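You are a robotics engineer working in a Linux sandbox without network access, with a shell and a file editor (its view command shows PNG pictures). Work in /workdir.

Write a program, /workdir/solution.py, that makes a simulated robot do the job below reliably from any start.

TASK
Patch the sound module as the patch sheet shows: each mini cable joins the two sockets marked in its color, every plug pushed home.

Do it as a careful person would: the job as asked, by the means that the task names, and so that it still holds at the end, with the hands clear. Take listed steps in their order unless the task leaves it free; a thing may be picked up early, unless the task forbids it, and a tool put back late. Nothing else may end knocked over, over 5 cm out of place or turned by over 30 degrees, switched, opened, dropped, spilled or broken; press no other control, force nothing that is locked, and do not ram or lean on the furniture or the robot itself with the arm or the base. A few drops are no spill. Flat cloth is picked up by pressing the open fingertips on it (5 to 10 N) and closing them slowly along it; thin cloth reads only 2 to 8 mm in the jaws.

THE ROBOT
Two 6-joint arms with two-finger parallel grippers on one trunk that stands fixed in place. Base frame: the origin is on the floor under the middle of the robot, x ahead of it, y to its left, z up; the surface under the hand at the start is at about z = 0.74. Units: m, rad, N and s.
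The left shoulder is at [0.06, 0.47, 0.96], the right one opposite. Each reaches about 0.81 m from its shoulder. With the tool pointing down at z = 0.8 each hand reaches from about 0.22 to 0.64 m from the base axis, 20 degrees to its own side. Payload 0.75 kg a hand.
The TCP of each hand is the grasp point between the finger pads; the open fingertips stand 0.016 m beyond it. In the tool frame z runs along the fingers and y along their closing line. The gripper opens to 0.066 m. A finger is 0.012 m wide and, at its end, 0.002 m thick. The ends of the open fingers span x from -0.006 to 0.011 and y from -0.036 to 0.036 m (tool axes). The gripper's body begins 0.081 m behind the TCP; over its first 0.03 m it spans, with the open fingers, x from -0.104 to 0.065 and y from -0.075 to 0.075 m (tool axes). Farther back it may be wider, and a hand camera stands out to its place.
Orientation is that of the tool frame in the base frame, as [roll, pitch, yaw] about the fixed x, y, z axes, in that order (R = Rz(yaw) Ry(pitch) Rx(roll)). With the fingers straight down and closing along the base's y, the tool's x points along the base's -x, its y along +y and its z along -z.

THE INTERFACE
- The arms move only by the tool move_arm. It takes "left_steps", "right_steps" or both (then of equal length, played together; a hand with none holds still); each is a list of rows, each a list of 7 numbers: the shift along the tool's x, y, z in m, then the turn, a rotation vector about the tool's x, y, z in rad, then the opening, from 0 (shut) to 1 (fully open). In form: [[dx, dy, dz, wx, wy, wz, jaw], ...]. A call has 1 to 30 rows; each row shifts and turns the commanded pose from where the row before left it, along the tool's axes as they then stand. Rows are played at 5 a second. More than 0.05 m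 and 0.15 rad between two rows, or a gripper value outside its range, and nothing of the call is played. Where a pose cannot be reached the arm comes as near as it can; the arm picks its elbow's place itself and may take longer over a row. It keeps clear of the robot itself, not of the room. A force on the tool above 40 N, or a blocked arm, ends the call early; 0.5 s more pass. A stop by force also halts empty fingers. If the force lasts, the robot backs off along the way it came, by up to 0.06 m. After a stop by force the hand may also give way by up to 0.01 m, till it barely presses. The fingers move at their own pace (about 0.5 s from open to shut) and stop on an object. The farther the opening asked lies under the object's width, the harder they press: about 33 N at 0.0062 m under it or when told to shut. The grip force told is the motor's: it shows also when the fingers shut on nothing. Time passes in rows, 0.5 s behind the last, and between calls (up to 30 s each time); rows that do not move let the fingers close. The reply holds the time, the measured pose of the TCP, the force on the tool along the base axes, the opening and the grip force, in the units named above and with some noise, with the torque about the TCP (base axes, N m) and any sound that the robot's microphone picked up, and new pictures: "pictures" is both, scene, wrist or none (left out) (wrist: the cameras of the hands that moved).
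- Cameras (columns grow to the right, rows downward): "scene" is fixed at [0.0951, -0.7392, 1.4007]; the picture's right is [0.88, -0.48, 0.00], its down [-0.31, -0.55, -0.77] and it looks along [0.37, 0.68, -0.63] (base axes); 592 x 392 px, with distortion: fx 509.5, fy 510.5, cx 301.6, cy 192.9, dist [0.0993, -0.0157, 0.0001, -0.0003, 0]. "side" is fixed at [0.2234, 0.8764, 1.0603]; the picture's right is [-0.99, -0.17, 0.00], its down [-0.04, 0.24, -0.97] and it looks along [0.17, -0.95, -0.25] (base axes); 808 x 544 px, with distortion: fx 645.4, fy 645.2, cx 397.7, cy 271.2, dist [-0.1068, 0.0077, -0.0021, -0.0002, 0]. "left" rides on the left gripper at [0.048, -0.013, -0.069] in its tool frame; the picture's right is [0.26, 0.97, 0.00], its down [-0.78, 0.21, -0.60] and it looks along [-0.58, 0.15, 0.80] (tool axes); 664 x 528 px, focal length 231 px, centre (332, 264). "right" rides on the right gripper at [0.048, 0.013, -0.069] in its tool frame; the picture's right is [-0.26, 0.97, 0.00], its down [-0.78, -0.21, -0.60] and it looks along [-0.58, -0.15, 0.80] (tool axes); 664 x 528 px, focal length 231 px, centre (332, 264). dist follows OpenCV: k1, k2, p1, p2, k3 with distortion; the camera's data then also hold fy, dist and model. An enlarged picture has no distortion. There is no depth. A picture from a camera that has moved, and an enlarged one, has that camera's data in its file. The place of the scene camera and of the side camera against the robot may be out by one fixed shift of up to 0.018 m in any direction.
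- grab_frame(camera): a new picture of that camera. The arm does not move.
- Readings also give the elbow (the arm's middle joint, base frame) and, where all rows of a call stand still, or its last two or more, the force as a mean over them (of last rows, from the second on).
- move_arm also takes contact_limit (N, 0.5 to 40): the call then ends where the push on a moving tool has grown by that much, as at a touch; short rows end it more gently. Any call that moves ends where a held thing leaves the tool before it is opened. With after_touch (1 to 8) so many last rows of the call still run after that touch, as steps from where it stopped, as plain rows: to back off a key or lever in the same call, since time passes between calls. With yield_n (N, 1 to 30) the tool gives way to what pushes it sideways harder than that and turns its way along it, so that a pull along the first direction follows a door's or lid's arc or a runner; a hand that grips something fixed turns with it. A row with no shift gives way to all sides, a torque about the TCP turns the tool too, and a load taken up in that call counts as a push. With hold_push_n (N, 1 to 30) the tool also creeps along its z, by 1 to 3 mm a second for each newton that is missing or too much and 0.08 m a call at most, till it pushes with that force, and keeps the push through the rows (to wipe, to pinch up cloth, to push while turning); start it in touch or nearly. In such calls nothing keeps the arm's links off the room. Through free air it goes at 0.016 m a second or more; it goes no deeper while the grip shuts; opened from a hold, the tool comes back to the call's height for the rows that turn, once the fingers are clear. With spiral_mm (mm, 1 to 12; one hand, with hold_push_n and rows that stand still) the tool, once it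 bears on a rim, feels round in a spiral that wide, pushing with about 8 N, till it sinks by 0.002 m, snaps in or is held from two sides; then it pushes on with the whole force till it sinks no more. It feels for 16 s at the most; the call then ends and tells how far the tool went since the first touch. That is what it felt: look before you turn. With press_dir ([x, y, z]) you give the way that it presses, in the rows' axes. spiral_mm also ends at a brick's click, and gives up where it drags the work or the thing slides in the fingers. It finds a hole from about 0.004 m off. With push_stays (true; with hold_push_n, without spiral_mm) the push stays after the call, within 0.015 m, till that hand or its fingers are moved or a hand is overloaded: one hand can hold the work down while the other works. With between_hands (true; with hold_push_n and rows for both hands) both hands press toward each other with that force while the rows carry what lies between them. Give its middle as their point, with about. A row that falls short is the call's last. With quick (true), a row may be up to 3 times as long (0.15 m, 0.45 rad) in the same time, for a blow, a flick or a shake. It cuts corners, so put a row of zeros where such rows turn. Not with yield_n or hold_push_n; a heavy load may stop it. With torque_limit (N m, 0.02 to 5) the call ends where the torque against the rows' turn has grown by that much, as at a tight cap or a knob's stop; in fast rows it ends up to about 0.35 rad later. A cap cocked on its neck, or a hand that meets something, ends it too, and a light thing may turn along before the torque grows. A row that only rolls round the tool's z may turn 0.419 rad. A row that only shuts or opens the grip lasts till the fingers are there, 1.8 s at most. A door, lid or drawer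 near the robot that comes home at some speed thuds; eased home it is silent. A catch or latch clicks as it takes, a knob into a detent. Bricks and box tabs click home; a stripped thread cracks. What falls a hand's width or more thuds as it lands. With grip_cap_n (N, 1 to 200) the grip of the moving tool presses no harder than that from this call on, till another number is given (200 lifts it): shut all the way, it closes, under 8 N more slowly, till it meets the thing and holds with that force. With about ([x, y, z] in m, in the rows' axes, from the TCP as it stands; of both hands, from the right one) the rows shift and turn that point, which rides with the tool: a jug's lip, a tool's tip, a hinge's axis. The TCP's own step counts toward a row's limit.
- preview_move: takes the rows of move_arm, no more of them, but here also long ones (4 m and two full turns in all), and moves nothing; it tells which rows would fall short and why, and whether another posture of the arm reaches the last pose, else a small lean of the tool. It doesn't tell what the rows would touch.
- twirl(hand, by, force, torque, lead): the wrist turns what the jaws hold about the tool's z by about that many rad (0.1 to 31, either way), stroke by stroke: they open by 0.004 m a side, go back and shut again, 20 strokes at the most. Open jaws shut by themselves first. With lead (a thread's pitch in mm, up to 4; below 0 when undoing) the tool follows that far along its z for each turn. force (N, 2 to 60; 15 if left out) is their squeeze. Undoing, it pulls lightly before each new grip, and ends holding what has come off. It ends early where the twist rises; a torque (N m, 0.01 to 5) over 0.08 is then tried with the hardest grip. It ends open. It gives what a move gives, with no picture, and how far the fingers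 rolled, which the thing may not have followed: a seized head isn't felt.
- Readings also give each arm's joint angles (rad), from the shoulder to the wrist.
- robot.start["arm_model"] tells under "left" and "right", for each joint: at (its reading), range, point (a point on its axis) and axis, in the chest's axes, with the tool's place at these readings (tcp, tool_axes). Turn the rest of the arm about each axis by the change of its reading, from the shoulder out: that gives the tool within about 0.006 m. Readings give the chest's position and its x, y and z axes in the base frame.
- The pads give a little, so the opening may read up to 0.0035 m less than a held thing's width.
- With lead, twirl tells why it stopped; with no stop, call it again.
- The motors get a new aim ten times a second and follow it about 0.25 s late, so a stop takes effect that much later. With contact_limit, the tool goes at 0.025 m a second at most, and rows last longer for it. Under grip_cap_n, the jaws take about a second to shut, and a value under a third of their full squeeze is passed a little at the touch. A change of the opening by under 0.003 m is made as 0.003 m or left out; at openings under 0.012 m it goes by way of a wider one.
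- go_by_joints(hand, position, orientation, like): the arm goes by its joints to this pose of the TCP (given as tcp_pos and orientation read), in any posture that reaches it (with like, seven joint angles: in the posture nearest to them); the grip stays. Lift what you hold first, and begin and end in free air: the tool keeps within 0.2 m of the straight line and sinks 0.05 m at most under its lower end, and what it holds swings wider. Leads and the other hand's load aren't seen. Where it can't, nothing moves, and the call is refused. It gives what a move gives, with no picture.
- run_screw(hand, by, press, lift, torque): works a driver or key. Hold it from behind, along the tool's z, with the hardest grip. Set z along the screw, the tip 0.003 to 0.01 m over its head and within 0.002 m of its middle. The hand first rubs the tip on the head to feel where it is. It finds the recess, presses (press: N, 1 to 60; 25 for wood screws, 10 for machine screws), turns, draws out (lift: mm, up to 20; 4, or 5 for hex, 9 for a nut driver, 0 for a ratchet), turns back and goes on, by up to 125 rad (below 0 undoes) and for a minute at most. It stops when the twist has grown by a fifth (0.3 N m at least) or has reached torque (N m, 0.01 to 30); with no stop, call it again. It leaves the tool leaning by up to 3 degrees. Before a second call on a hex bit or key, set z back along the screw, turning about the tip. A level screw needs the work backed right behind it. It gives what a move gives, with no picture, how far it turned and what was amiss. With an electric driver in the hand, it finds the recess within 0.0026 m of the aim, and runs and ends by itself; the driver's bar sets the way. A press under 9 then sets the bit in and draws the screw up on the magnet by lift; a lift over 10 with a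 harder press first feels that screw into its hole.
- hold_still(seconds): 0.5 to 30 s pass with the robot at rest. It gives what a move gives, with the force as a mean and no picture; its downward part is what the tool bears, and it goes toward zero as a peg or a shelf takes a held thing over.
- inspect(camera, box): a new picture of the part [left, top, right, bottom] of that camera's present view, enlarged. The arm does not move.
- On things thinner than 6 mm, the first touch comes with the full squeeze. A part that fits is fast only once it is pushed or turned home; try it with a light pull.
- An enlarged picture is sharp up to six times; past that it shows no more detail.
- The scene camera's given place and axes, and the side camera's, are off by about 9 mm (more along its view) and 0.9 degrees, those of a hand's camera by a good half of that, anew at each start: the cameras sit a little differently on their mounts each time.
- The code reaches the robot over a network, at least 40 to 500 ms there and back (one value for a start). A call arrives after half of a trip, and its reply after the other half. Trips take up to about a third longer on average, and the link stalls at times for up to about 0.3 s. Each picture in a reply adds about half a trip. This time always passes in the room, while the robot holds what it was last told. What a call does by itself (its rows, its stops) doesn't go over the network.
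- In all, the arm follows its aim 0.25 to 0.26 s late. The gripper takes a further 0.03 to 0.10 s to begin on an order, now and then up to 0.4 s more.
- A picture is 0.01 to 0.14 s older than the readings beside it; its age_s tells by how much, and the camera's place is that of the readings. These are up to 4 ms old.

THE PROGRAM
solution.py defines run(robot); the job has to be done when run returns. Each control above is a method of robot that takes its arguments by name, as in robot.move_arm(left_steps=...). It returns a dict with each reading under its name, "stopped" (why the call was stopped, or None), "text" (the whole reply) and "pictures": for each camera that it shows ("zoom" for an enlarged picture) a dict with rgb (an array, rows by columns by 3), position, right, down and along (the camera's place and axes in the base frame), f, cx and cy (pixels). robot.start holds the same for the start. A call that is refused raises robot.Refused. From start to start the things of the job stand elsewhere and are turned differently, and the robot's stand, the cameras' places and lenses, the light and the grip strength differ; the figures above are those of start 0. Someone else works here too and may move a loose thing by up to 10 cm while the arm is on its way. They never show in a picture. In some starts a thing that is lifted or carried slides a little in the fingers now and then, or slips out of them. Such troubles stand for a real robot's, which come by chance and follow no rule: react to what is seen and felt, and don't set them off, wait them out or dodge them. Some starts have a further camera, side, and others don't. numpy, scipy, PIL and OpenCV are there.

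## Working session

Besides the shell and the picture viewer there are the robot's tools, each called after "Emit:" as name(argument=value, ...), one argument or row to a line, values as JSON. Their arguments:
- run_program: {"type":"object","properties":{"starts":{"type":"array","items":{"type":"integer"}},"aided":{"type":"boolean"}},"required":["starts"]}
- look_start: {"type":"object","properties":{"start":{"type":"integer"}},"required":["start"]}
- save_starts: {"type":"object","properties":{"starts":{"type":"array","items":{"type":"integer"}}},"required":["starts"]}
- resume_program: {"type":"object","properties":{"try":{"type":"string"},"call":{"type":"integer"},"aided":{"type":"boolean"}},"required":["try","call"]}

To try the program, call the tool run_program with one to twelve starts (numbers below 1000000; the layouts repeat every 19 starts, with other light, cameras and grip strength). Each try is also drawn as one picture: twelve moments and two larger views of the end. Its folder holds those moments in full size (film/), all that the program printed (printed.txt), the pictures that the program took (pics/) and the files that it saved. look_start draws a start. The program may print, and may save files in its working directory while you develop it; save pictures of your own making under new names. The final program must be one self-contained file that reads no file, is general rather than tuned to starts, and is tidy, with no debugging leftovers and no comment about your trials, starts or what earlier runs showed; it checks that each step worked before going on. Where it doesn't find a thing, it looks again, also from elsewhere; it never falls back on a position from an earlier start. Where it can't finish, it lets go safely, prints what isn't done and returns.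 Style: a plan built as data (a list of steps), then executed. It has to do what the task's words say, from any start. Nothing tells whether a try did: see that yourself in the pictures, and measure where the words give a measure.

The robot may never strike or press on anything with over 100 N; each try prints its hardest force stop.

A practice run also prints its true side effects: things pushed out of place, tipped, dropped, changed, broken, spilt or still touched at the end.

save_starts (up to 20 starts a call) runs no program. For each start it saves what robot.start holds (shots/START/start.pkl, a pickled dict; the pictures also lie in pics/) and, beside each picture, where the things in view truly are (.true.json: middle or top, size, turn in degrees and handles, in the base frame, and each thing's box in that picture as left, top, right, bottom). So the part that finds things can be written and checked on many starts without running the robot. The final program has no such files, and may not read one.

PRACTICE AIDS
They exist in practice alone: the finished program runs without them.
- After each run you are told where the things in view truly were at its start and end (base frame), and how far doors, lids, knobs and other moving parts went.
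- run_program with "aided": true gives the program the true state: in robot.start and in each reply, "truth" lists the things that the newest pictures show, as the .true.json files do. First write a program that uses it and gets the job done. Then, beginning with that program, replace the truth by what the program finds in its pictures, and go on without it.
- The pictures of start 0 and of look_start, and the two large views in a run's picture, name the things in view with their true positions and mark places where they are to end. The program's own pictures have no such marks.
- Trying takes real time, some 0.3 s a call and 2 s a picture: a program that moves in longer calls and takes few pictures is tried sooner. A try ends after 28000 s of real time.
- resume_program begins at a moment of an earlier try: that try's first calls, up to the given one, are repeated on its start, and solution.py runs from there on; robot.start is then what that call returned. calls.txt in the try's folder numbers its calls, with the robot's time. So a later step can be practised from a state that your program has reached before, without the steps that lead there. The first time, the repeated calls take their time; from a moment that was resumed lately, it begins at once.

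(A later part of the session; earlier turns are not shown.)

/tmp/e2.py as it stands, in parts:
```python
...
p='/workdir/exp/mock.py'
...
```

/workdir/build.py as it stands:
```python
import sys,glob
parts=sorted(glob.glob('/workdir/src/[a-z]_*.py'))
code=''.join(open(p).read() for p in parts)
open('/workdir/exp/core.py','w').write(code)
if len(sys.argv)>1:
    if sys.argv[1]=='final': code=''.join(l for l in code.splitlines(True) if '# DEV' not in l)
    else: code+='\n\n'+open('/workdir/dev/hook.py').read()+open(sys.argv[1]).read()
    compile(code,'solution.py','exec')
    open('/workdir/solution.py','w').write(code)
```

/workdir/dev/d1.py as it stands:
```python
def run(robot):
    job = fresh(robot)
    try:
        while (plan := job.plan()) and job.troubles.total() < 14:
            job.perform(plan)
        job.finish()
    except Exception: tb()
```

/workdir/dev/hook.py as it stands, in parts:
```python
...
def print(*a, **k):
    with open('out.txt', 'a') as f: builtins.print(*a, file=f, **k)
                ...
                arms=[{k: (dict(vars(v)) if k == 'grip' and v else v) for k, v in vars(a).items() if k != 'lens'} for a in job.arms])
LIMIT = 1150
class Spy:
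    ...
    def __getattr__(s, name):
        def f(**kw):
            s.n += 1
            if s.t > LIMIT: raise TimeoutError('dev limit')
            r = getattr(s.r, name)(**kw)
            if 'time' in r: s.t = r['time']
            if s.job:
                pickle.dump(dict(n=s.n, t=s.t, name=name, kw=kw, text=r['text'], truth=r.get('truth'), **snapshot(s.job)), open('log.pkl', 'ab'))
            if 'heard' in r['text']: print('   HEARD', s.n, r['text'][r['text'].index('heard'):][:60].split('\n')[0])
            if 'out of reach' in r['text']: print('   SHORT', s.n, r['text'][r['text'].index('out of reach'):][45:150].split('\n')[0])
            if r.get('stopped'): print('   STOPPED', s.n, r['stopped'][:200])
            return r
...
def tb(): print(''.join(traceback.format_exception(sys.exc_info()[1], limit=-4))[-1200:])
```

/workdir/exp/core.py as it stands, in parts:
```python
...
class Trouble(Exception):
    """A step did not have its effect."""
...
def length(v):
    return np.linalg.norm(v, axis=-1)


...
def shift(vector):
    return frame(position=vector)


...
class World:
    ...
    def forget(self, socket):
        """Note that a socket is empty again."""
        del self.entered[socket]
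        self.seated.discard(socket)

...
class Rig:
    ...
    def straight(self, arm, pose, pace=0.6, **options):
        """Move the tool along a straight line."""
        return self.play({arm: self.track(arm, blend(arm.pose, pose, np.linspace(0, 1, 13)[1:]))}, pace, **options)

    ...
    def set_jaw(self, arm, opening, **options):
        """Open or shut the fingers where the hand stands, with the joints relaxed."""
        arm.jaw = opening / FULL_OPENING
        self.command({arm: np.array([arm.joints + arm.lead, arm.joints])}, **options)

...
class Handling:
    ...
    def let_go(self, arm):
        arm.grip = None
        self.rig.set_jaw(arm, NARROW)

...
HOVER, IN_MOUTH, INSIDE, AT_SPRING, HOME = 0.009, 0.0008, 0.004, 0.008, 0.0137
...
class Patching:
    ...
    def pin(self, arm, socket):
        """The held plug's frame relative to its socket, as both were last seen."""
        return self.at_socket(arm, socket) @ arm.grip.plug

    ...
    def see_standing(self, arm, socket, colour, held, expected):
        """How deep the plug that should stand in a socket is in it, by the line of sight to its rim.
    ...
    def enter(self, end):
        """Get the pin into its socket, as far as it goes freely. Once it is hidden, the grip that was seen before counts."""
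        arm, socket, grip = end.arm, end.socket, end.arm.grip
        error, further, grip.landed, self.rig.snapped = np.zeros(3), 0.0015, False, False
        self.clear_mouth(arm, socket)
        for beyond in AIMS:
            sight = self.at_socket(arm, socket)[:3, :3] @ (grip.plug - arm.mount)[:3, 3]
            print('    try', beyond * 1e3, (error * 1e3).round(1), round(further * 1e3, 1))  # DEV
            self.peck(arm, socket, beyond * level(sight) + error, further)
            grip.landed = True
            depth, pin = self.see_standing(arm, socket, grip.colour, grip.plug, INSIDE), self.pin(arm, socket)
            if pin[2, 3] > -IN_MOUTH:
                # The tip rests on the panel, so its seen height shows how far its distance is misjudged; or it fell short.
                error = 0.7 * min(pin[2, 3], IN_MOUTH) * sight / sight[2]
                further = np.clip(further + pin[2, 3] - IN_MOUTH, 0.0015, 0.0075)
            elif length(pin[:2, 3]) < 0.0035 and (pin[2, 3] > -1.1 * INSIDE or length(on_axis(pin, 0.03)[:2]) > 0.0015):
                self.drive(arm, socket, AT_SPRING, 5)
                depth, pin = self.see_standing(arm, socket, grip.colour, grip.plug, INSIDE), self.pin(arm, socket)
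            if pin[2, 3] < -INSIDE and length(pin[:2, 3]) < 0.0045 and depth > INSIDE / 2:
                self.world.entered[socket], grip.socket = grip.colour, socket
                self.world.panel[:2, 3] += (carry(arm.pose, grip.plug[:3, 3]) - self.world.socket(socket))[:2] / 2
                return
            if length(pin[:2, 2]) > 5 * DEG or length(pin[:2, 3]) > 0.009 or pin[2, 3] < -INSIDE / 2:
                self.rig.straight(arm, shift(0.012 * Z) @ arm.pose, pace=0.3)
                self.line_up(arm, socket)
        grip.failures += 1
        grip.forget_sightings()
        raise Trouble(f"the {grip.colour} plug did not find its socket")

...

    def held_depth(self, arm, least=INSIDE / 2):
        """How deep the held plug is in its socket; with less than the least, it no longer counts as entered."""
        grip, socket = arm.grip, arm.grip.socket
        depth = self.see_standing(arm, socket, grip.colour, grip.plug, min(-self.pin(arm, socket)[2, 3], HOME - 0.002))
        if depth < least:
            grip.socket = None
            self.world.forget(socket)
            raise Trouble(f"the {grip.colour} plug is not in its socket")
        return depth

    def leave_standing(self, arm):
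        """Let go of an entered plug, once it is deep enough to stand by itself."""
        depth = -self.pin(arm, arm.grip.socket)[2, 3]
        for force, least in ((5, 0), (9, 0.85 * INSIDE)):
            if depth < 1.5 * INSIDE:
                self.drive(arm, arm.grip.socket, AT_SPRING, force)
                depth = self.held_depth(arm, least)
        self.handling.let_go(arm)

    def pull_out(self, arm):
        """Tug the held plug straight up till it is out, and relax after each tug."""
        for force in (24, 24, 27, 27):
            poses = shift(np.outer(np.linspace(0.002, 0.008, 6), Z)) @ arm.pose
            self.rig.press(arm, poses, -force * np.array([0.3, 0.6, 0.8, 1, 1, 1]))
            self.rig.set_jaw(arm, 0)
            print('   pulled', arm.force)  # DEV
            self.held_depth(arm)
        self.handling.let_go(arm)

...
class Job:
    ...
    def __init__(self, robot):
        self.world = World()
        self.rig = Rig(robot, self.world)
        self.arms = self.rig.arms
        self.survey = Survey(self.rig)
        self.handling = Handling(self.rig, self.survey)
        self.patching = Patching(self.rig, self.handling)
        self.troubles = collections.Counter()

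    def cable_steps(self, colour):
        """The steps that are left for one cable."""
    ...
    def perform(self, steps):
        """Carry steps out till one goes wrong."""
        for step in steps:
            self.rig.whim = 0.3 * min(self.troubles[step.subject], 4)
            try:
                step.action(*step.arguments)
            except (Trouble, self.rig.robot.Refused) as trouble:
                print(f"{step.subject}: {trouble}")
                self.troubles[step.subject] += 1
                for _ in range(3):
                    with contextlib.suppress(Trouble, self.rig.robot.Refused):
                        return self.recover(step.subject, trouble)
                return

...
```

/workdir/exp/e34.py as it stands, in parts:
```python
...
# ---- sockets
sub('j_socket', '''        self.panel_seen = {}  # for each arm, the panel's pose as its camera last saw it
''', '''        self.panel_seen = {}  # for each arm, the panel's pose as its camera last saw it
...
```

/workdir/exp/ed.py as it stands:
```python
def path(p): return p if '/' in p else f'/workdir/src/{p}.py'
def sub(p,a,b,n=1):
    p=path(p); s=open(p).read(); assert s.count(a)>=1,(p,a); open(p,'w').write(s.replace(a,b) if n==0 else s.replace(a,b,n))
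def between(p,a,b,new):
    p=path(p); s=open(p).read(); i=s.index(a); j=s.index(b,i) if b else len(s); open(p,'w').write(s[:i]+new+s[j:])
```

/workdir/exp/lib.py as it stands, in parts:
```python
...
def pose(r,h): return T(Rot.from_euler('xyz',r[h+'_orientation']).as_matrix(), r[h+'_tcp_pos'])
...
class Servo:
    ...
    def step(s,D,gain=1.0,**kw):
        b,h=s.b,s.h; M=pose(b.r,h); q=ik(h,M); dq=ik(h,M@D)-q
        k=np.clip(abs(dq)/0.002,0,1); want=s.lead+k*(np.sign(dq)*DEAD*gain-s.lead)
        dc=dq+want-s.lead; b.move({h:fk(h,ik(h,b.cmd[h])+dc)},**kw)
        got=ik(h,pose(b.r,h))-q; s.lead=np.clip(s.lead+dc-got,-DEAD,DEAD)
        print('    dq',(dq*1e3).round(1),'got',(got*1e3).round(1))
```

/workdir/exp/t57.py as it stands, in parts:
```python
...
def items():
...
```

```bash
cd /workdir; cat > exp/e35.py <<'E'
from ed import *
between('j_socket', '    def held_depth(self, arm, least=INSIDE / 2):', '    def leave_standing(self, arm):', '''    def held_depth(self, arm, least=INSIDE / 2):
        """How deep the held plug is in its socket. With less than the least it is lifted out, if it comes freely."""
        grip, socket, low = arm.grip, arm.grip.socket, arm.pose[2, 3]
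        depth = self.see_standing(arm, socket, grip.colour, grip.plug, min(-self.pin(arm, socket)[2, 3], HOME - 0.002))
        if depth >= least:
            return depth
        self.rig.straight(arm, shift(0.018 * Z) @ arm.pose, pace=0.3)
        print('   lifted', round((arm.pose[2, 3] - low) * 1e3, 1))  # DEV
        if arm.pose[2, 3] < low + 0.007:
            self.rig.set_jaw(arm, 0)
            return AT_SPRING
        grip.socket = None
        self.world.forget(socket)
        raise Trouble(f"the {grip.colour} plug is not in its socket")

''')
sub('j_socket', '''            self.held_depth(arm)
        self.handling.let_go(arm)''', '''            self.held_depth(arm, 1.5 * INSIDE)
        self.handling.let_go(arm)''')
sub('j_socket', '''            if pin[2, 3] < -INSIDE and length(pin[:2, 3]) < 0.0045 and depth > INSIDE / 2:''',
 '''            if self.rig.snapped or (pin[2, 3] < -INSIDE and length(pin[:2, 3]) < 0.0045 and depth > INSIDE / 2):''')
sub('k_job', '''        self.troubles = collections.Counter()
''', '''        self.troubles = collections.Counter()
        self.mishaps = Trouble, robot.Refused, ValueError, cv2.error  # the last two come of fits that degenerate
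''')
sub('k_job', 'except (Trouble, self.rig.robot.Refused) as trouble:', 'except self.mishaps as trouble:')
sub('k_job', '''                print(f"{step.subject}: {trouble}")
''', '''                print(f"{step.subject}: {trouble}")
                isinstance(trouble, Trouble) or tb()  # DEV
''')
sub('k_job', 'contextlib.suppress(Trouble, self.rig.robot.Refused)', 'contextlib.suppress(*self.mishaps)')
sub('/workdir/dev/hook.py', "            if 'heard' in r['text']:", """            for k, p in (r.get('pictures') or {}).items():
                pickle.dump(dict(p, n=s.n, cam=kw.get('camera', k), rgb=cv2.imencode('.jpg', p['rgb'][:, :, ::-1], [cv2.IMWRITE_JPEG_QUALITY, 95, cv2.IMWRITE_JPEG_SAMPLING_FACTOR, cv2.IMWRITE_JPEG_SAMPLING_FACTOR_444])[1].tobytes()), open('shots.pkl', 'ab'))
            if 'heard' in r['text']:""")
sub('/workdir/dev/hook.py', 'LIMIT = 1150', 'LIMIT = 1400')
sub('/workdir/dev/d1.py', '< 14', '< 20')
E
cd exp; python3 e35.py; cd ..; python3 -c "
import cv2,numpy as np
print(len(cv2.imencode('.jpg', cv2.imread('start0/pics/000_left.png'), [cv2.IMWRITE_JPEG_QUALITY, 95, cv2.IMWRITE_JPEG_SAMPLING_FACTOR, cv2.IMWRITE_JPEG_SAMPLING_FACTOR_444])[1].tobytes()))"; python3 build.py; cat exp/mock.py
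```

```text
210021
import sys; sys.path.insert(0,'/workdir/exp')
import core, pickle, time, traceback, numpy as np
from core import *
np.set_printoptions(precision=3, suppress=True, linewidth=190)
LAY=pickle.load(open('/workdir/exp/lay.pkl','rb'))
WIRING={'green':[(1,1),(1,2)],'yellow':[(1,0),(1,3)],'red':[(0,3),(2,4)],'purple':[(0,1),(1,4)],'blue':[(0,4),(2,5)],'orange':[(0,2),(1,5)]}
V='-v' in sys.argv; BAND='-b' in sys.argv
core.print=(lambda *a,**k: print(*a)) if V else (lambda *a,**k: print('    !',*a) if not str(a[0]).startswith(' ') else None)
class Fake:
    class Refused(Exception): pass
    def __init__(s,n):
        s.start=pickle.load(open(f'/workdir/shots/{n}/start.pkl','rb')); s.arms=[Arm(h,s.start) for h in HANDS]
        s.cmd={a.name:a.pose.copy() for a in s.arms}; s.t=0; s.job=None; s.worst={}; s.step=''; s.times={}; s.info=None; s.band=None; s.needs={}
    def tick(s,dt): s.t+=dt; s.times[s.step.split()[0]]=s.times.get(s.step.split()[0],0)+dt
    def reply(s,text=''):
        r=dict(text=text,stopped=None,time=s.t)
        for a in s.arms:
            T=a.links(a.joints)[0]
            r.update({a.name+'_tcp_pos':T[:3,3],a.name+'_orientation':Rotation.from_matrix(T[:3,:3]).as_euler('xyz'),a.name+'_opening':a.opening,a.name+'_wrist_force':[0,0,0]})
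        return r
    def note(s,k,v):
        if v<s.worst.get(k,(9,))[0]: s.worst[k]=(round(float(v),3),s.step,s.info)
    def move_arm(s,**kw):
        n=max(len(kw.get(a.name+'_steps',[])) for a in s.arms); assert 1<=n<=30,n
        pressing=sys._getframe(2).f_code.co_name=='press'
        for i in range(n):
            for a in s.arms:
                if a.name+'_steps' in kw:
                    row=np.array(kw[a.name+'_steps'][i]); assert length(row[:3])<=.05 and length(row[3:6])<=.15 and 0<=row[6]<=1,(row,s.step)
                    s.cmd[a.name]=s.cmd[a.name]@frame(rotation(row[3:6]),row[:3]); q,m=a.solve(s.cmd[a.name])
                    a.joints=np.clip(a.joints,q-a.play(q),q+a.play(q)); a.opening=row[6]*.066 or .0095
                    s.info=(a.name,[sys._getframe(k).f_code.co_name for k in (2,3,4)],i,n,q.round(2).tolist()); s.note('margin',m)
                    if not pressing and s.job.world.panel is not None:
                        g=s.job.world.gaps(a,a.joints)
                        if 'pick' not in s.step or 'swivel' in s.info[1]: s.note('table',g[0])
                        s.note('deck',g[1:4].min()); s.note('module',g[4:6].min())
                        if len(g)>7: s.note('plugs',g[6:-1].min() if a.opening<.02 else 1)
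                        if len(g)>6: s.note('sheet',g[-1])
            s.note('arms',gap_between(s.arms,[a.joints for a in s.arms]))
            s.band_step()
        s.tick(n/5+0.8)
        return s.reply('snap' if pressing and n==7 and sys._getframe(4).f_code.co_name=='push_home' and sys._getframe(3).f_locals['force']>10 else '')
    def band_step(s):
        J=s.job; G=[a.grip for a in J.arms]; col=[g.colour for g in G if g]
        if not col or not BAND: s.band=None; return
        plugs=[]
        for a,g in zip(s.arms,G):
            if g: plugs.append(a.links(a.joints)[0]@g.plug)
            else:
                k=[k for k in J.world.seated if J.world.entered[k]==col[0]]
                if not k: s.band=None; return
                plugs.append(plug_frame(J.world.socket(k[0]),-Z,PIN))
        E=np.array([on_axis(p,PLUG_END+.012) for p in plugs]); S=[a.spheres(a.joints) for a in s.arms]
        C=np.vstack([c for c,r in S]); R=np.hstack([r for c,r in S])+.001
        if s.band is None: s.band=np.linspace(E[0],E[1],40); s.prev=(E,C)
        E0,C0=s.prev; n=int(max(abs(C-C0).max(),abs(E-E0).max())/.002)+2; B=s.band
        for f in np.linspace(0,1,n+1)[1:]:
            c=C0+(C-C0)*f; B[[0,-1]]=E0+(E-E0)*f
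            for it in range(3):
                for _ in range(2): B[1:-1]=(B[:-2]+B[2:]+B[1:-1])/3
                d=B[1:-1,None]-c; l=length(d); B[1:-1]+=(d/l[...,None]*(R-l).clip(0)[...,None]).sum(1)
            w=np.r_[0,np.cumsum(length(np.diff(B,axis=0)))]; B=np.transpose([np.interp(np.linspace(0,w[-1],40),w,x) for x in B.T])
        s.band=B; s.prev=(E,C); need=w[-1]+.024; s.needs.setdefault(s.step,[]).append(round(need*1000))
        if not (s.info[1][1]=='straight' and s.info[1][2]=='take_hanging'): s.note('-need',-need)
    def grab_frame(s,camera): pass
    def hold_still(s,seconds): s.tick(seconds+.3); return s.reply()
class Pic:
    def __init__(s,pose): s.pose=pose
    def shows(s,p): return np.ones(p.shape[:-1],bool)
    def likeness(s,c): return np.zeros((8,8),np.float32)
    def clear(s,p): return np.zeros(p.shape[:-1],bool)
    def pixel(s,p): return p[...,:2]*0
def trial(n,seed=0):
    rng=np.random.default_rng(n+100*seed); L=LAY[n]; robot=Fake(n); job=robot.job=Job(robot)
    def look(arm,target=None,size=0):
        robot.tick(.4)
        if target is not None:
            px=arm.lens.pixel(carry(inverse(arm.pose@arm.mount),target)); robot.note('view',min(px.min(),(arm.lens.size-px).min())/1000)
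        return Pic(arm.pose@arm.mount)
    job.rig.look=look
    PANEL.find=lambda p,g,s,m=(): inverse(p.pose)@L['panel']; PANEL.last=(0,0,0); core.find_mount=lambda p,m,o: m
    def read_sheet():
        guess=frame(about(Y,-SHEET_SLOPE),job.world.panel[:3,3]+(0.22,0,0.135)); job.world.sheet=guess@shift(0.04*Z)
        arm=sorted(job.arms,key=lambda arm:-arm.side*guess[1,3])[0]; other=job.rig.other(arm)
        job.rig.route({arm:job.survey.view(arm,guess[:3,3],0.36,60*DEG),other:other.home}); job.world.sheet=L['sheet']; job.world.wiring=WIRING
    job.survey.read_sheet=read_sheet
    lying={c:[plug_frame(np.array(p),about(Z,np.radians(y-90))[:,0],0.025) for p,y in v.items()] for c,v in L['plugs'].items()}
    for c in WIRING: lying.setdefault(c,[plug_frame(np.array([.38,-.4,.745]),-X,.025)])
    hang={}
    def plugs_in(picture,colour,plane,spread,*a):
        holders=[a for a in job.arms if a.grip]
        if holders:
            if 0 not in hang or length(hang[0][:3,2]-plane[:3,0])>1e-3: hang[0]=plug_frame(plane[:3,3]+rng.normal(size=3)*(.025,.025,.005)*(1 if spread>.05 else .4),unit(-Z+rng.normal(size=3)*.12),PLUG_MIDDLE)
            return [hang[0]]
        return [p for p in lying[colour] if length(on_axis(p,PLUG_MIDDLE)[:2]-plane[:2,3])<spread+.01]
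    core.plugs_in=plugs_in
    def fit_grip(arm,picture):
        g=arm.grip
        if not hasattr(g,'seen'):
            g.seen=1
            if sys._getframe(3).f_code.co_name=='swivel': g.plug=Hold(rng.uniform(57,63)*DEG,rng.uniform(.024,.029),rng.uniform(.002,.005)).plug()
            else: g.plug=plug_frame(on_axis(g.plug,.033),unit(g.plug[:3,2]+(.03,0,-.03)+rng.normal(size=3)*(.03,.1,.03)),.033+rng.normal()*.0015)
        return True
    core.fit_grip=lambda arm,picture: (fit_grip(arm,picture),setattr(arm.grip,'unseen',0))[0]; core.fit_plug=lambda picture,likeness,plug,*a: (plug,1)
    for name in ('take_standing','swivel','lift','take_hanging','hover','spread','enter','push_home','put_down','resting'):
        for o in (job.handling,job.patching):
            if hasattr(o,name):
                def wrap(f,name=name):
                    def g(*a):
                        before=robot.step
                        robot.step=' '.join([name+('.pick' if name in ('swivel','put_down') else ''),(before+' -').split()[1]]+[f'{e.arm.name[0]}{e.socket}{round(float(e.hold.angle)/DEG)}' for e in a[:1] if isinstance(e,End)])
                        if V: print(robot.step)
                        try: return f(*a)
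                        finally: robot.step=before
                    return g
                setattr(o,name,wrap(getattr(o,name)))
    if '-f' in sys.argv:
        done=set(); H=job.handling; P=job.patching
        def once(k): return k not in done and not done.add(k)
        plug_in=P.plug_in; let_go=H.let_go; swivel=H.swivel; cs=list(WIRING); cs=cs[n%6:]+cs[:n%6]
        def my_plug_in(c):
            half=bool(set(WIRING[c])&job.world.seated); arm=job.rig.holders()[0]
            if c==cs[0] and half and once(c):
                at=arm.pose[:3,3]*(1,1,0)+(-.03,0,0); at[2]=.79 if job.world.over_module(at,0) else .745
                lying[c]=[plug_frame(at,about(Z,rng.uniform(0,6.3))[:,0],PLUG_MIDDLE)]; arm.opening=0; job.rig.check_grips()
            if c==cs[1] and half and once(c): arm.grip.plug=Hold(72*DEG,.03,.004).plug(); raise Trouble('fault bad last')
            if c==cs[2] and once(c): job.troubles[c]+=3; raise Trouble('fault restart')
            return plug_in(c)
        my_plug_in.__name__='plug_in'; P.plug_in=my_plug_in
        def my_let_go(arm):
            if not arm.grip.socket and arm.pose[2,3]<.8:
                p=arm.pose@arm.grip.plug; lying[arm.grip.colour]=[plug_frame(on_axis(p,.03)*(1,1,0)+.745*Z,level(p[:3,2]),.03)]
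            let_go(arm)
        H.let_go=my_let_go
        def my_swivel(arm,pose):
            swivel(arm,pose)
            if arm.grip.colour==cs[3] and once(cs[3]): arm.grip.plug=Hold(75*DEG,.03,.004).plug()
        H.swivel=my_swivel
    t0=time.process_time()
    def named(step):
        def f(*a):
            robot.step=f"{step.action.__name__} {step.subject} "+' '.join(f'{e.arm.name[0]}{e.socket}{round(float(e.hold.angle)/DEG)}' for e in a[:1] if isinstance(e,End))
            if V: print(robot.step)
            step.action(*a)
        return step._replace(action=f)
    while plan:=job.plan(): job.perform([named(s) for s in plan])
    robot.step='finish'; job.finish()
    print(n,'seated',len(job.world.seated),'t',round(robot.t),'cpu',round(time.process_time()-t0),dict(job.troubles),''.join(c[0] for c in job.patching.order))
    lim=dict(margin=-.03,table=.005,deck=.01,module=.001,plugs=.003,sheet=.01,arms=.02,view=.03); lim["-need"]=-.28
    print('    ',{k:v for k,v in robot.worst.items() if v[0]<lim[k]})
    if V: print(*[f'{k} {v[::2]}' for k,v in robot.needs.items() if max(v)>275],sep='\n')
    return robot
Arm.give=lambda s,f: np.zeros(6)
if __name__=='__main__':
    for n in [int(a) for a in sys.argv[1:] if a.isdigit()] or range(19):
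        try: r=trial(n)
        except Exception: print(n,traceback.format_exc(limit=-1)[-300:])
    print({k:round(v) for k,v in r.times.items()})
```

```bash
cd /workdir && ls && wc -l src/*.py && cat exp/mock.py && cat exp/mall.sh
```

```text
build.py
dev
exp
pics
runs
shots
solution.py
src
src_023
src_024
src_025
src_026
src_028
src_029
src_030
src_031
src_032
src_033
src_old
start0
v
   100 src/a_geometry.py
   124 src/b_arm.py
    82 src/c_picture.py
   197 src/d_board.py
   209 src/e_plug.py
    77 src/f_world.py
   238 src/g_rig.py
   130 src/h_survey.py
   526 src/i_hold.py
   459 src/j_socket.py
    92 src/k_job.py
     7 src/l_run.py
  2241 total
import sys; sys.path.insert(0,'/workdir/exp')
import core, pickle, time, traceback, numpy as np
from core import *
np.set_printoptions(precision=3, suppress=True, linewidth=190)
LAY=pickle.load(open('/workdir/exp/lay.pkl','rb'))
WIRING={'green':[(1,1),(1,2)],'yellow':[(1,0),(1,3)],'red':[(0,3),(2,4)],'purple':[(0,1),(1,4)],'blue':[(0,4),(2,5)],'orange':[(0,2),(1,5)]}
V='-v' in sys.argv; BAND='-b' in sys.argv
core.print=(lambda *a,**k: print(*a)) if V else (lambda *a,**k: print('    !',*a) if not str(a[0]).startswith(' ') else None)
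class Fake:
    class Refused(Exception): pass
    def __init__(s,n):
        s.start=pickle.load(open(f'/workdir/shots/{n}/start.pkl','rb')); s.arms=[Arm(h,s.start) for h in HANDS]
        s.cmd={a.name:a.pose.copy() for a in s.arms}; s.t=0; s.job=None; s.worst={}; s.step=''; s.times={}; s.info=None; s.band=None; s.needs={}
    def tick(s,dt): s.t+=dt; s.times[s.step.split()[0]]=s.times.get(s.step.split()[0],0)+dt
    def reply(s,text=''):
        r=dict(text=text,stopped=None,time=s.t)
        for a in s.arms:
            T=a.links(a.joints)[0]
            r.update({a.name+'_tcp_pos':T[:3,3],a.name+'_orientation':Rotation.from_matrix(T[:3,:3]).as_euler('xyz'),a.name+'_opening':a.opening,a.name+'_wrist_force':[0,0,0]})
        return r
    def note(s,k,v):
        if v<s.worst.get(k,(9,))[0]: s.worst[k]=(round(float(v),3),s.step,s.info)
    def move_arm(s,**kw):
        n=max(len(kw.get(a.name+'_steps',[])) for a in s.arms); assert 1<=n<=30,n
        pressing=sys._getframe(2).f_code.co_name=='press'
        for i in range(n):
            for a in s.arms:
                if a.name+'_steps' in kw:
                    row=np.array(kw[a.name+'_steps'][i]); assert length(row[:3])<=.05 and length(row[3:6])<=.15 and 0<=row[6]<=1,(row,s.step)
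                    s.cmd[a.name]=s.cmd[a.name]@frame(rotation(row[3:6]),row[:3]); q,m=a.solve(s.cmd[a.name])
                    a.joints=np.clip(a.joints,q-a.play(q),q+a.play(q)); a.opening=row[6]*.066 or .0095
                    s.info=(a.name,[sys._getframe(k).f_code.co_name for k in (2,3,4)],i,n,q.round(2).tolist()); s.note('margin',m)
                    if not pressing and s.job.world.panel is not None:
                        g=s.job.world.gaps(a,a.joints)
                        if 'pick' not in s.step or 'swivel' in s.info[1]: s.note('table',g[0])
                        s.note('deck',g[1:4].min()); s.note('module',g[4:6].min())
                        if len(g)>7: s.note('plugs',g[6:-1].min() if a.opening<.02 else 1)
                        if len(g)>6: s.note('sheet',g[-1])
            s.note('arms',gap_between(s.arms,[a.joints for a in s.arms]))
            s.band_step()
        s.tick(n/5+0.8)
        return s.reply('snap' if pressing and n==7 and sys._getframe(4).f_code.co_name=='push_home' and sys._getframe(3).f_locals['force']>10 else '')
    def band_step(s):
        J=s.job; G=[a.grip for a in J.arms]; col=[g.colour for g in G if g]
        if not col or not BAND: s.band=None; return
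        plugs=[]
        for a,g in zip(s.arms,G):
            if g: plugs.append(a.links(a.joints)[0]@g.plug)
            else:
                k=[k for k in J.world.seated if J.world.entered[k]==col[0]]
                if not k: s.band=None; return
                plugs.append(plug_frame(J.world.socket(k[0]),-Z,PIN))
        E=np.array([on_axis(p,PLUG_END+.012) for p in plugs]); S=[a.spheres(a.joints) for a in s.arms]
        C=np.vstack([c for c,r in S]); R=np.hstack([r for c,r in S])+.001
        if s.band is None: s.band=np.linspace(E[0],E[1],40); s.prev=(E,C)
        E0,C0=s.prev; n=int(max(abs(C-C0).max(),abs(E-E0).max())/.002)+2; B=s.band
        for f in np.linspace(0,1,n+1)[1:]:
            c=C0+(C-C0)*f; B[[0,-1]]=E0+(E-E0)*f
            for it in range(3):
                for _ in range(2): B[1:-1]=(B[:-2]+B[2:]+B[1:-1])/3
                d=B[1:-1,None]-c; l=length(d); B[1:-1]+=(d/l[...,None]*(R-l).clip(0)[...,None]).sum(1)
            w=np.r_[0,np.cumsum(length(np.diff(B,axis=0)))]; B=np.transpose([np.interp(np.linspace(0,w[-1],40),w,x) for x in B.T])
        s.band=B; s.prev=(E,C); need=w[-1]+.024; s.needs.setdefault(s.step,[]).append(round(need*1000))
        if not (s.info[1][1]=='straight' and s.info[1][2]=='take_hanging'): s.note('-need',-need)
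    def grab_frame(s,camera): pass
    def hold_still(s,seconds): s.tick(seconds+.3); return s.reply()
class Pic:
    def __init__(s,pose): s.pose=pose
    def shows(s,p): return np.ones(p.shape[:-1],bool)
    def likeness(s,c): return np.zeros((8,8),np.float32)
    def clear(s,p): return np.zeros(p.shape[:-1],bool)
    def pixel(s,p): return p[...,:2]*0
def trial(n,seed=0):
    rng=np.random.default_rng(n+100*seed); L=LAY[n]; robot=Fake(n); job=robot.job=Job(robot)
    def look(arm,target=None,size=0):
        robot.tick(.4)
        if target is not None:
            px=arm.lens.pixel(carry(inverse(arm.pose@arm.mount),target)); robot.note('view',min(px.min(),(arm.lens.size-px).min())/1000)
        return Pic(arm.pose@arm.mount)
    job.rig.look=look
    PANEL.find=lambda p,g,s,m=(): inverse(p.pose)@L['panel']; PANEL.last=(0,0,0); core.find_mount=lambda p,m,o: m
    def read_sheet():
        guess=frame(about(Y,-SHEET_SLOPE),job.world.panel[:3,3]+(0.22,0,0.135)); job.world.sheet=guess@shift(0.04*Z)
        arm=sorted(job.arms,key=lambda arm:-arm.side*guess[1,3])[0]; other=job.rig.other(arm)
        job.rig.route({arm:job.survey.view(arm,guess[:3,3],0.36,60*DEG),other:other.home}); job.world.sheet=L['sheet']; job.world.wiring=WIRING
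    job.survey.read_sheet=read_sheet
    lying={c:[plug_frame(np.array(p),about(Z,np.radians(y-90))[:,0],0.025) for p,y in v.items()] for c,v in L['plugs'].items()}
    for c in WIRING: lying.setdefault(c,[plug_frame(np.array([.38,-.4,.745]),-X,.025)])
    hang={}
    def plugs_in(picture,colour,plane,spread,*a):
        holders=[a for a in job.arms if a.grip]
        if holders:
            if 0 not in hang or length(hang[0][:3,2]-plane[:3,0])>1e-3: hang[0]=plug_frame(plane[:3,3]+rng.normal(size=3)*(.025,.025,.005)*(1 if spread>.05 else .4),unit(-Z+rng.normal(size=3)*.12),PLUG_MIDDLE)
            return [hang[0]]
        return [p for p in lying[colour] if length(on_axis(p,PLUG_MIDDLE)[:2]-plane[:2,3])<spread+.01]
    core.plugs_in=plugs_in
    def fit_grip(arm,picture):
        g=arm.grip
        if not hasattr(g,'seen'):
            g.seen=1
            if sys._getframe(3).f_code.co_name=='swivel': g.plug=Hold(rng.uniform(57,63)*DEG,rng.uniform(.024,.029),rng.uniform(.002,.005)).plug()
            else: g.plug=plug_frame(on_axis(g.plug,.033),unit(g.plug[:3,2]+(.03,0,-.03)+rng.normal(size=3)*(.03,.1,.03)),.033+rng.normal()*.0015)
        return True
    core.fit_grip=lambda arm,picture: (fit_grip(arm,picture),setattr(arm.grip,'unseen',0))[0]; core.fit_plug=lambda picture,likeness,plug,*a: (plug,1)
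    for name in ('take_standing','swivel','lift','take_hanging','hover','spread','enter','push_home','put_down','resting'):
        for o in (job.handling,job.patching):
            if hasattr(o,name):
                def wrap(f,name=name):
                    def g(*a):
                        before=robot.step
                        robot.step=' '.join([name+('.pick' if name in ('swivel','put_down') else ''),(before+' -').split()[1]]+[f'{e.arm.name[0]}{e.socket}{round(float(e.hold.angle)/DEG)}' for e in a[:1] if isinstance(e,End)])
                        if V: print(robot.step)
                        try: return f(*a)
                        finally: robot.step=before
                    return g
                setattr(o,name,wrap(getattr(o,name)))
    if '-f' in sys.argv:
        done=set(); H=job.handling; P=job.patching
        def once(k): return k not in done and not done.add(k)
        plug_in=P.plug_in; let_go=H.let_go; swivel=H.swivel; cs=list(WIRING); cs=cs[n%6:]+cs[:n%6]
        def my_plug_in(c):
            half=bool(set(WIRING[c])&job.world.seated); arm=job.rig.holders()[0]
            if c==cs[0] and half and once(c):
                at=arm.pose[:3,3]*(1,1,0)+(-.03,0,0); at[2]=.79 if job.world.over_module(at,0) else .745
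                lying[c]=[plug_frame(at,about(Z,rng.uniform(0,6.3))[:,0],PLUG_MIDDLE)]; arm.opening=0; job.rig.check_grips()
            if c==cs[1] and half and once(c): arm.grip.plug=Hold(72*DEG,.03,.004).plug(); raise Trouble('fault bad last')
            if c==cs[2] and once(c): job.troubles[c]+=3; raise Trouble('fault restart')
            return plug_in(c)
        my_plug_in.__name__='plug_in'; P.plug_in=my_plug_in
        def my_let_go(arm):
            if not arm.grip.socket and arm.pose[2,3]<.8:
                p=arm.pose@arm.grip.plug; lying[arm.grip.colour]=[plug_frame(on_axis(p,.03)*(1,1,0)+.745*Z,level(p[:3,2]),.03)]
            let_go(arm)
        H.let_go=my_let_go
        def my_swivel(arm,pose):
            swivel(arm,pose)
            if arm.grip.colour==cs[3] and once(cs[3]): arm.grip.plug=Hold(75*DEG,.03,.004).plug()
        H.swivel=my_swivel
    t0=time.process_time()
    def named(step):
        def f(*a):
            robot.step=f"{step.action.__name__} {step.subject} "+' '.join(f'{e.arm.name[0]}{e.socket}{round(float(e.hold.angle)/DEG)}' for e in a[:1] if isinstance(e,End))
            if V: print(robot.step)
            step.action(*a)
        return step._replace(action=f)
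    while plan:=job.plan(): job.perform([named(s) for s in plan])
    robot.step='finish'; job.finish()
    print(n,'seated',len(job.world.seated),'t',round(robot.t),'cpu',round(time.process_time()-t0),dict(job.troubles),''.join(c[0] for c in job.patching.order))
    lim=dict(margin=-.03,table=.005,deck=.01,module=.001,plugs=.003,sheet=.01,arms=.02,view=.03); lim["-need"]=-.28
    print('    ',{k:v for k,v in robot.worst.items() if v[0]<lim[k]})
    if V: print(*[f'{k} {v[::2]}' for k,v in robot.needs.items() if max(v)>275],sep='\n')
    return robot
Arm.give=lambda s,f: np.zeros(6)
if __name__=='__main__':
    for n in [int(a) for a in sys.argv[1:] if a.isdigit()] or range(19):
        try: r=trial(n)
        except Exception: print(n,traceback.format_exc(limit=-1)[-300:])
    print({k:round(v) for k,v in r.times.items()})
#!/bin/bash
cd /workdir/exp
python3 mock.py 0 1 2 3 4 5 6 7 8 9 "$@" > /tmp/m1.txt 2>&1 & python3 mock.py 10 11 12 13 14 15 16 17 18 "$@" > /tmp/m2.txt 2>&1; wait
cat /tmp/m1.txt /tmp/m2.txt | cut -c1-${W:-400} | sed -E "s/np.float64//g; s/'//g" | head -${N:-70}
```

```bash
cd /workdir && cat src/k_job.py src/l_run.py && cat dev/hook.py dev/d1.py
```

```text
# -------------------------------------------------------------------- the job

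Step = collections.namedtuple("Step", "subject action arguments", defaults=[()])
PATIENCE, TIME_LIMIT = 15, 2000


class Job:
    """Builds the plan from the present state of things, and anew after every trouble."""

    def __init__(self, robot):
        self.world = World()
        self.rig = Rig(robot, self.world)
        self.arms = self.rig.arms
        self.survey = Survey(self.rig)
        self.handling = Handling(self.rig, self.survey)
        self.patching = Patching(self.rig, self.handling)
        self.troubles = collections.Counter()
        self.mishaps = Trouble, robot.Refused, ValueError, cv2.error  # the last two come of fits that degenerate

    def cable_steps(self, colour):
        """The steps that are left for one cable."""
        handling, patching = self.handling, self.patching
        ends = patching.open_ends(colour)
        loose = [end for end in ends if end.socket not in self.world.entered]
        held = any(arm.grip.colour == colour for arm in self.rig.holders())
        steps = [Step(colour, patching.plug_in, [colour])] * (len(ends) - len(loose))
        if len(loose) == 2:
            if not held:
                steps += [Step(colour, handling.pick_up, [colour])]
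            if not (held and all(map(patching.ready, loose))):
                steps += [Step(colour, patching.take_ends, [colour])]
        elif loose and not (held and patching.ready(*loose)):
            steps += [Step(colour, handling.put_down)] * held + [Step(colour, patching.pick_last, [colour])]
        return steps + [Step(colour, patching.plug_in, [colour])] * len(loose)

    def plan(self):
        """The steps that are left; what has given too much trouble is left out."""
        if not self.patching.order:
            steps = [Step("survey", action) for action in
                     (self.survey.find_module, self.survey.read_sheet, self.survey.find_cables, self.patching.choose_order)]
        else:
            steps = [step for colour in self.patching.order for step in self.cable_steps(colour)]
            steps += [Step("check", self.patching.look_over)] * (self.patching.looked_over != self.world.seated)
        return [step for step in steps if self.troubles[step.subject] < PATIENCE and self.rig.time < TIME_LIMIT]

    def recover(self, subject, trouble):
        """Get the hands clear of whatever went wrong, and see what they still hold; now and then, begin the cable anew."""
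        if isinstance(trouble, HeldUp) and [arm.grip.socket for arm in self.rig.holders()] == [None, None]:
            # The cable between the hands has caught on one of them.
            self.handling.let_go(min(self.arms, key=lambda arm: arm.pose[2, 3]))
        for arm in self.arms:
            low = arm.pose[2, 3] < PANEL_Z + 0.07
            if arm.grip and not arm.grip.socket:
                if low:
                    self.rig.straight(arm, shift(0.04 * Z) @ arm.pose, pace=0.35)
                self.rig.set_jaw(arm, 0, grip_cap_n=200)
                self.handling.see_grip(arm)
            elif not arm.grip and (low or arm.jaw == 0 or self.rig.other(arm).grip):
                self.rig.set_jaw(arm, max(NARROW, arm.opening), grip_cap_n=200)
                self.rig.withdraw(arm, 0.06)
        count = self.troubles[subject]
        if count >= PATIENCE or (count % 4 == 0 and subject not in self.world.entered.values()):
            self.handling.put_down()

    def perform(self, steps):
        """Carry steps out till one goes wrong."""
        for step in steps:
            self.rig.whim = 0.3 * min(self.troubles[step.subject], 4)
            try:
                step.action(*step.arguments)
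            except self.mishaps as trouble:
                print(f"{step.subject}: {trouble}")
                isinstance(trouble, Trouble) or tb()  # DEV
                self.troubles[step.subject] += 1
                for _ in range(3):
                    with contextlib.suppress(*self.mishaps):
                        return self.recover(step.subject, trouble)
                return

    def finish(self):
        """Let go of everything, park the hands and tell what is not done."""
        self.perform([Step("parking", self.handling.put_down)])
        for arm in self.arms:
            arm.grip, arm.jaw = None, 1.0
        self.perform([Step("parking", self.rig.route, ({arm: arm.home for arm in self.arms},))])
        if not self.world.wiring:
            print("Not done: the module and its patch sheet could not be made out.")
        for colour, sockets in self.world.wiring.items():
            if not all(socket in self.world.seated for socket in sockets):
                print(f"Not done: the {colour} cable is not patched.")


def run(robot):
    job = Job(robot)
    while plan := job.plan():
        job.perform(plan)
    job.finish()
import pickle, traceback, time, sys, os
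np.set_printoptions(precision=4, suppress=True, linewidth=190)
import builtins
def print(*a, **k):
    with open('out.txt', 'a') as f: builtins.print(*a, file=f, **k)
def snapshot(job):
    return dict(world=dict(vars(job.world)), lying=dict(job.survey.lying), order=job.patching.order, panel_seen={a.name: v for a, v in job.patching.panel_seen.items()}, dropped=dict(job.rig.dropped),
                arms=[{k: (dict(vars(v)) if k == 'grip' and v else v) for k, v in vars(a).items() if k != 'lens'} for a in job.arms])
LIMIT = 1400
class Spy:
    def __init__(s, robot, n=0, start=None):
        s.r, s.n, s.job, s.start, s.Refused, s.t, s.cpu = robot, n, None, start or robot.start, robot.Refused, 0, 0
        pickle.dump(s.start, open('start.pkl', 'wb'))
    def __getattr__(s, name):
        def f(**kw):
            s.n += 1
            if s.t > LIMIT: raise TimeoutError('dev limit')
            r = getattr(s.r, name)(**kw)
            if 'time' in r: s.t = r['time']
            if s.job:
                pickle.dump(dict(n=s.n, t=s.t, name=name, kw=kw, text=r['text'], truth=r.get('truth'), **snapshot(s.job)), open('log.pkl', 'ab'))
            for k, p in (r.get('pictures') or {}).items():
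                pickle.dump(dict(p, n=s.n, cam=kw.get('camera', k), rgb=cv2.imencode('.jpg', p['rgb'][:, :, ::-1], [cv2.IMWRITE_JPEG_QUALITY, 95, cv2.IMWRITE_JPEG_SAMPLING_FACTOR, cv2.IMWRITE_JPEG_SAMPLING_FACTOR_444])[1].tobytes()), open('shots.pkl', 'ab'))
            if 'heard' in r['text']: print('   HEARD', s.n, r['text'][r['text'].index('heard'):][:60].split('\n')[0])
            if 'out of reach' in r['text']: print('   SHORT', s.n, r['text'][r['text'].index('out of reach'):][45:150].split('\n')[0])
            if r.get('stopped'): print('   STOPPED', s.n, r['stopped'][:200])
            return r
        return f
def traced(obj, spy, names):
    for name in names:
        def wrap(f, name=name):
            def g(*a, **k):
                print(f'[{spy.n} t={spy.t:.0f} cpu={time.process_time():.0f} w={time.strftime("%H:%M:%S")}] {name}', *[(x.arm.name, x.socket, round(float(x.hold.angle) / DEG)) if isinstance(x, End) else getattr(x, 'name', x) for x in a[:1] if isinstance(x, (str, End, Arm))])
                if name == 'pick' and spy.job.world.seated: spy.grab_frame(camera='scene')
                return f(*a, **k)
            return g
        if hasattr(obj, name): setattr(obj, name, wrap(getattr(obj, name)))
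STEPS = ['take_standing', 'pick', 'swivel', 'lift', 'take_hanging', 'hover', 'spread', 'enter', 'push_home', 'recover', 'finish', 'put_down', 'look_over', 'part']
def spied(spy):
    job = spy.job = Job(spy)
    for o in (job, job.handling, job.patching): traced(o, spy, STEPS)
    return job
def fresh(robot): return spied(Spy(robot))
def resumed(robot, run, n):
    d = '/workdir/runs/' + run + '/'
    job = spied(Spy(robot, n, pickle.load(open(d + 'start.pkl', 'rb'))))
    f = open(d + 'log.pkl', 'rb'); out = open('log.pkl', 'ab')
    while True:
        try: e = pickle.load(f)
        except EOFError: break
        if e['n'] > n: break
        pickle.dump(e, out)
    out.close()
    vars(job.world).update(e['world']); job.survey.lying = e['lying']; job.patching.order = e['order']; job.patching.panel_seen = {a: e['panel_seen'][a.name] for a in job.arms if a.name in (e['panel_seen'] or {})}
    for a, v in zip(job.arms, e['arms']):
        vars(a).update(v)
        if a.grip: g = Grip(None, None); vars(g).update(a.grip); a.grip = g
        if 'left_tcp_pos' in robot.start: a.read(robot.start)
    return job
def tb(): print(''.join(traceback.format_exception(sys.exc_info()[1], limit=-4))[-1200:])
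def run(robot):
    job = fresh(robot)
    try:
        while (plan := job.plan()) and job.troubles.total() < 20:
            job.perform(plan)
        job.finish()
    except Exception: tb()
```

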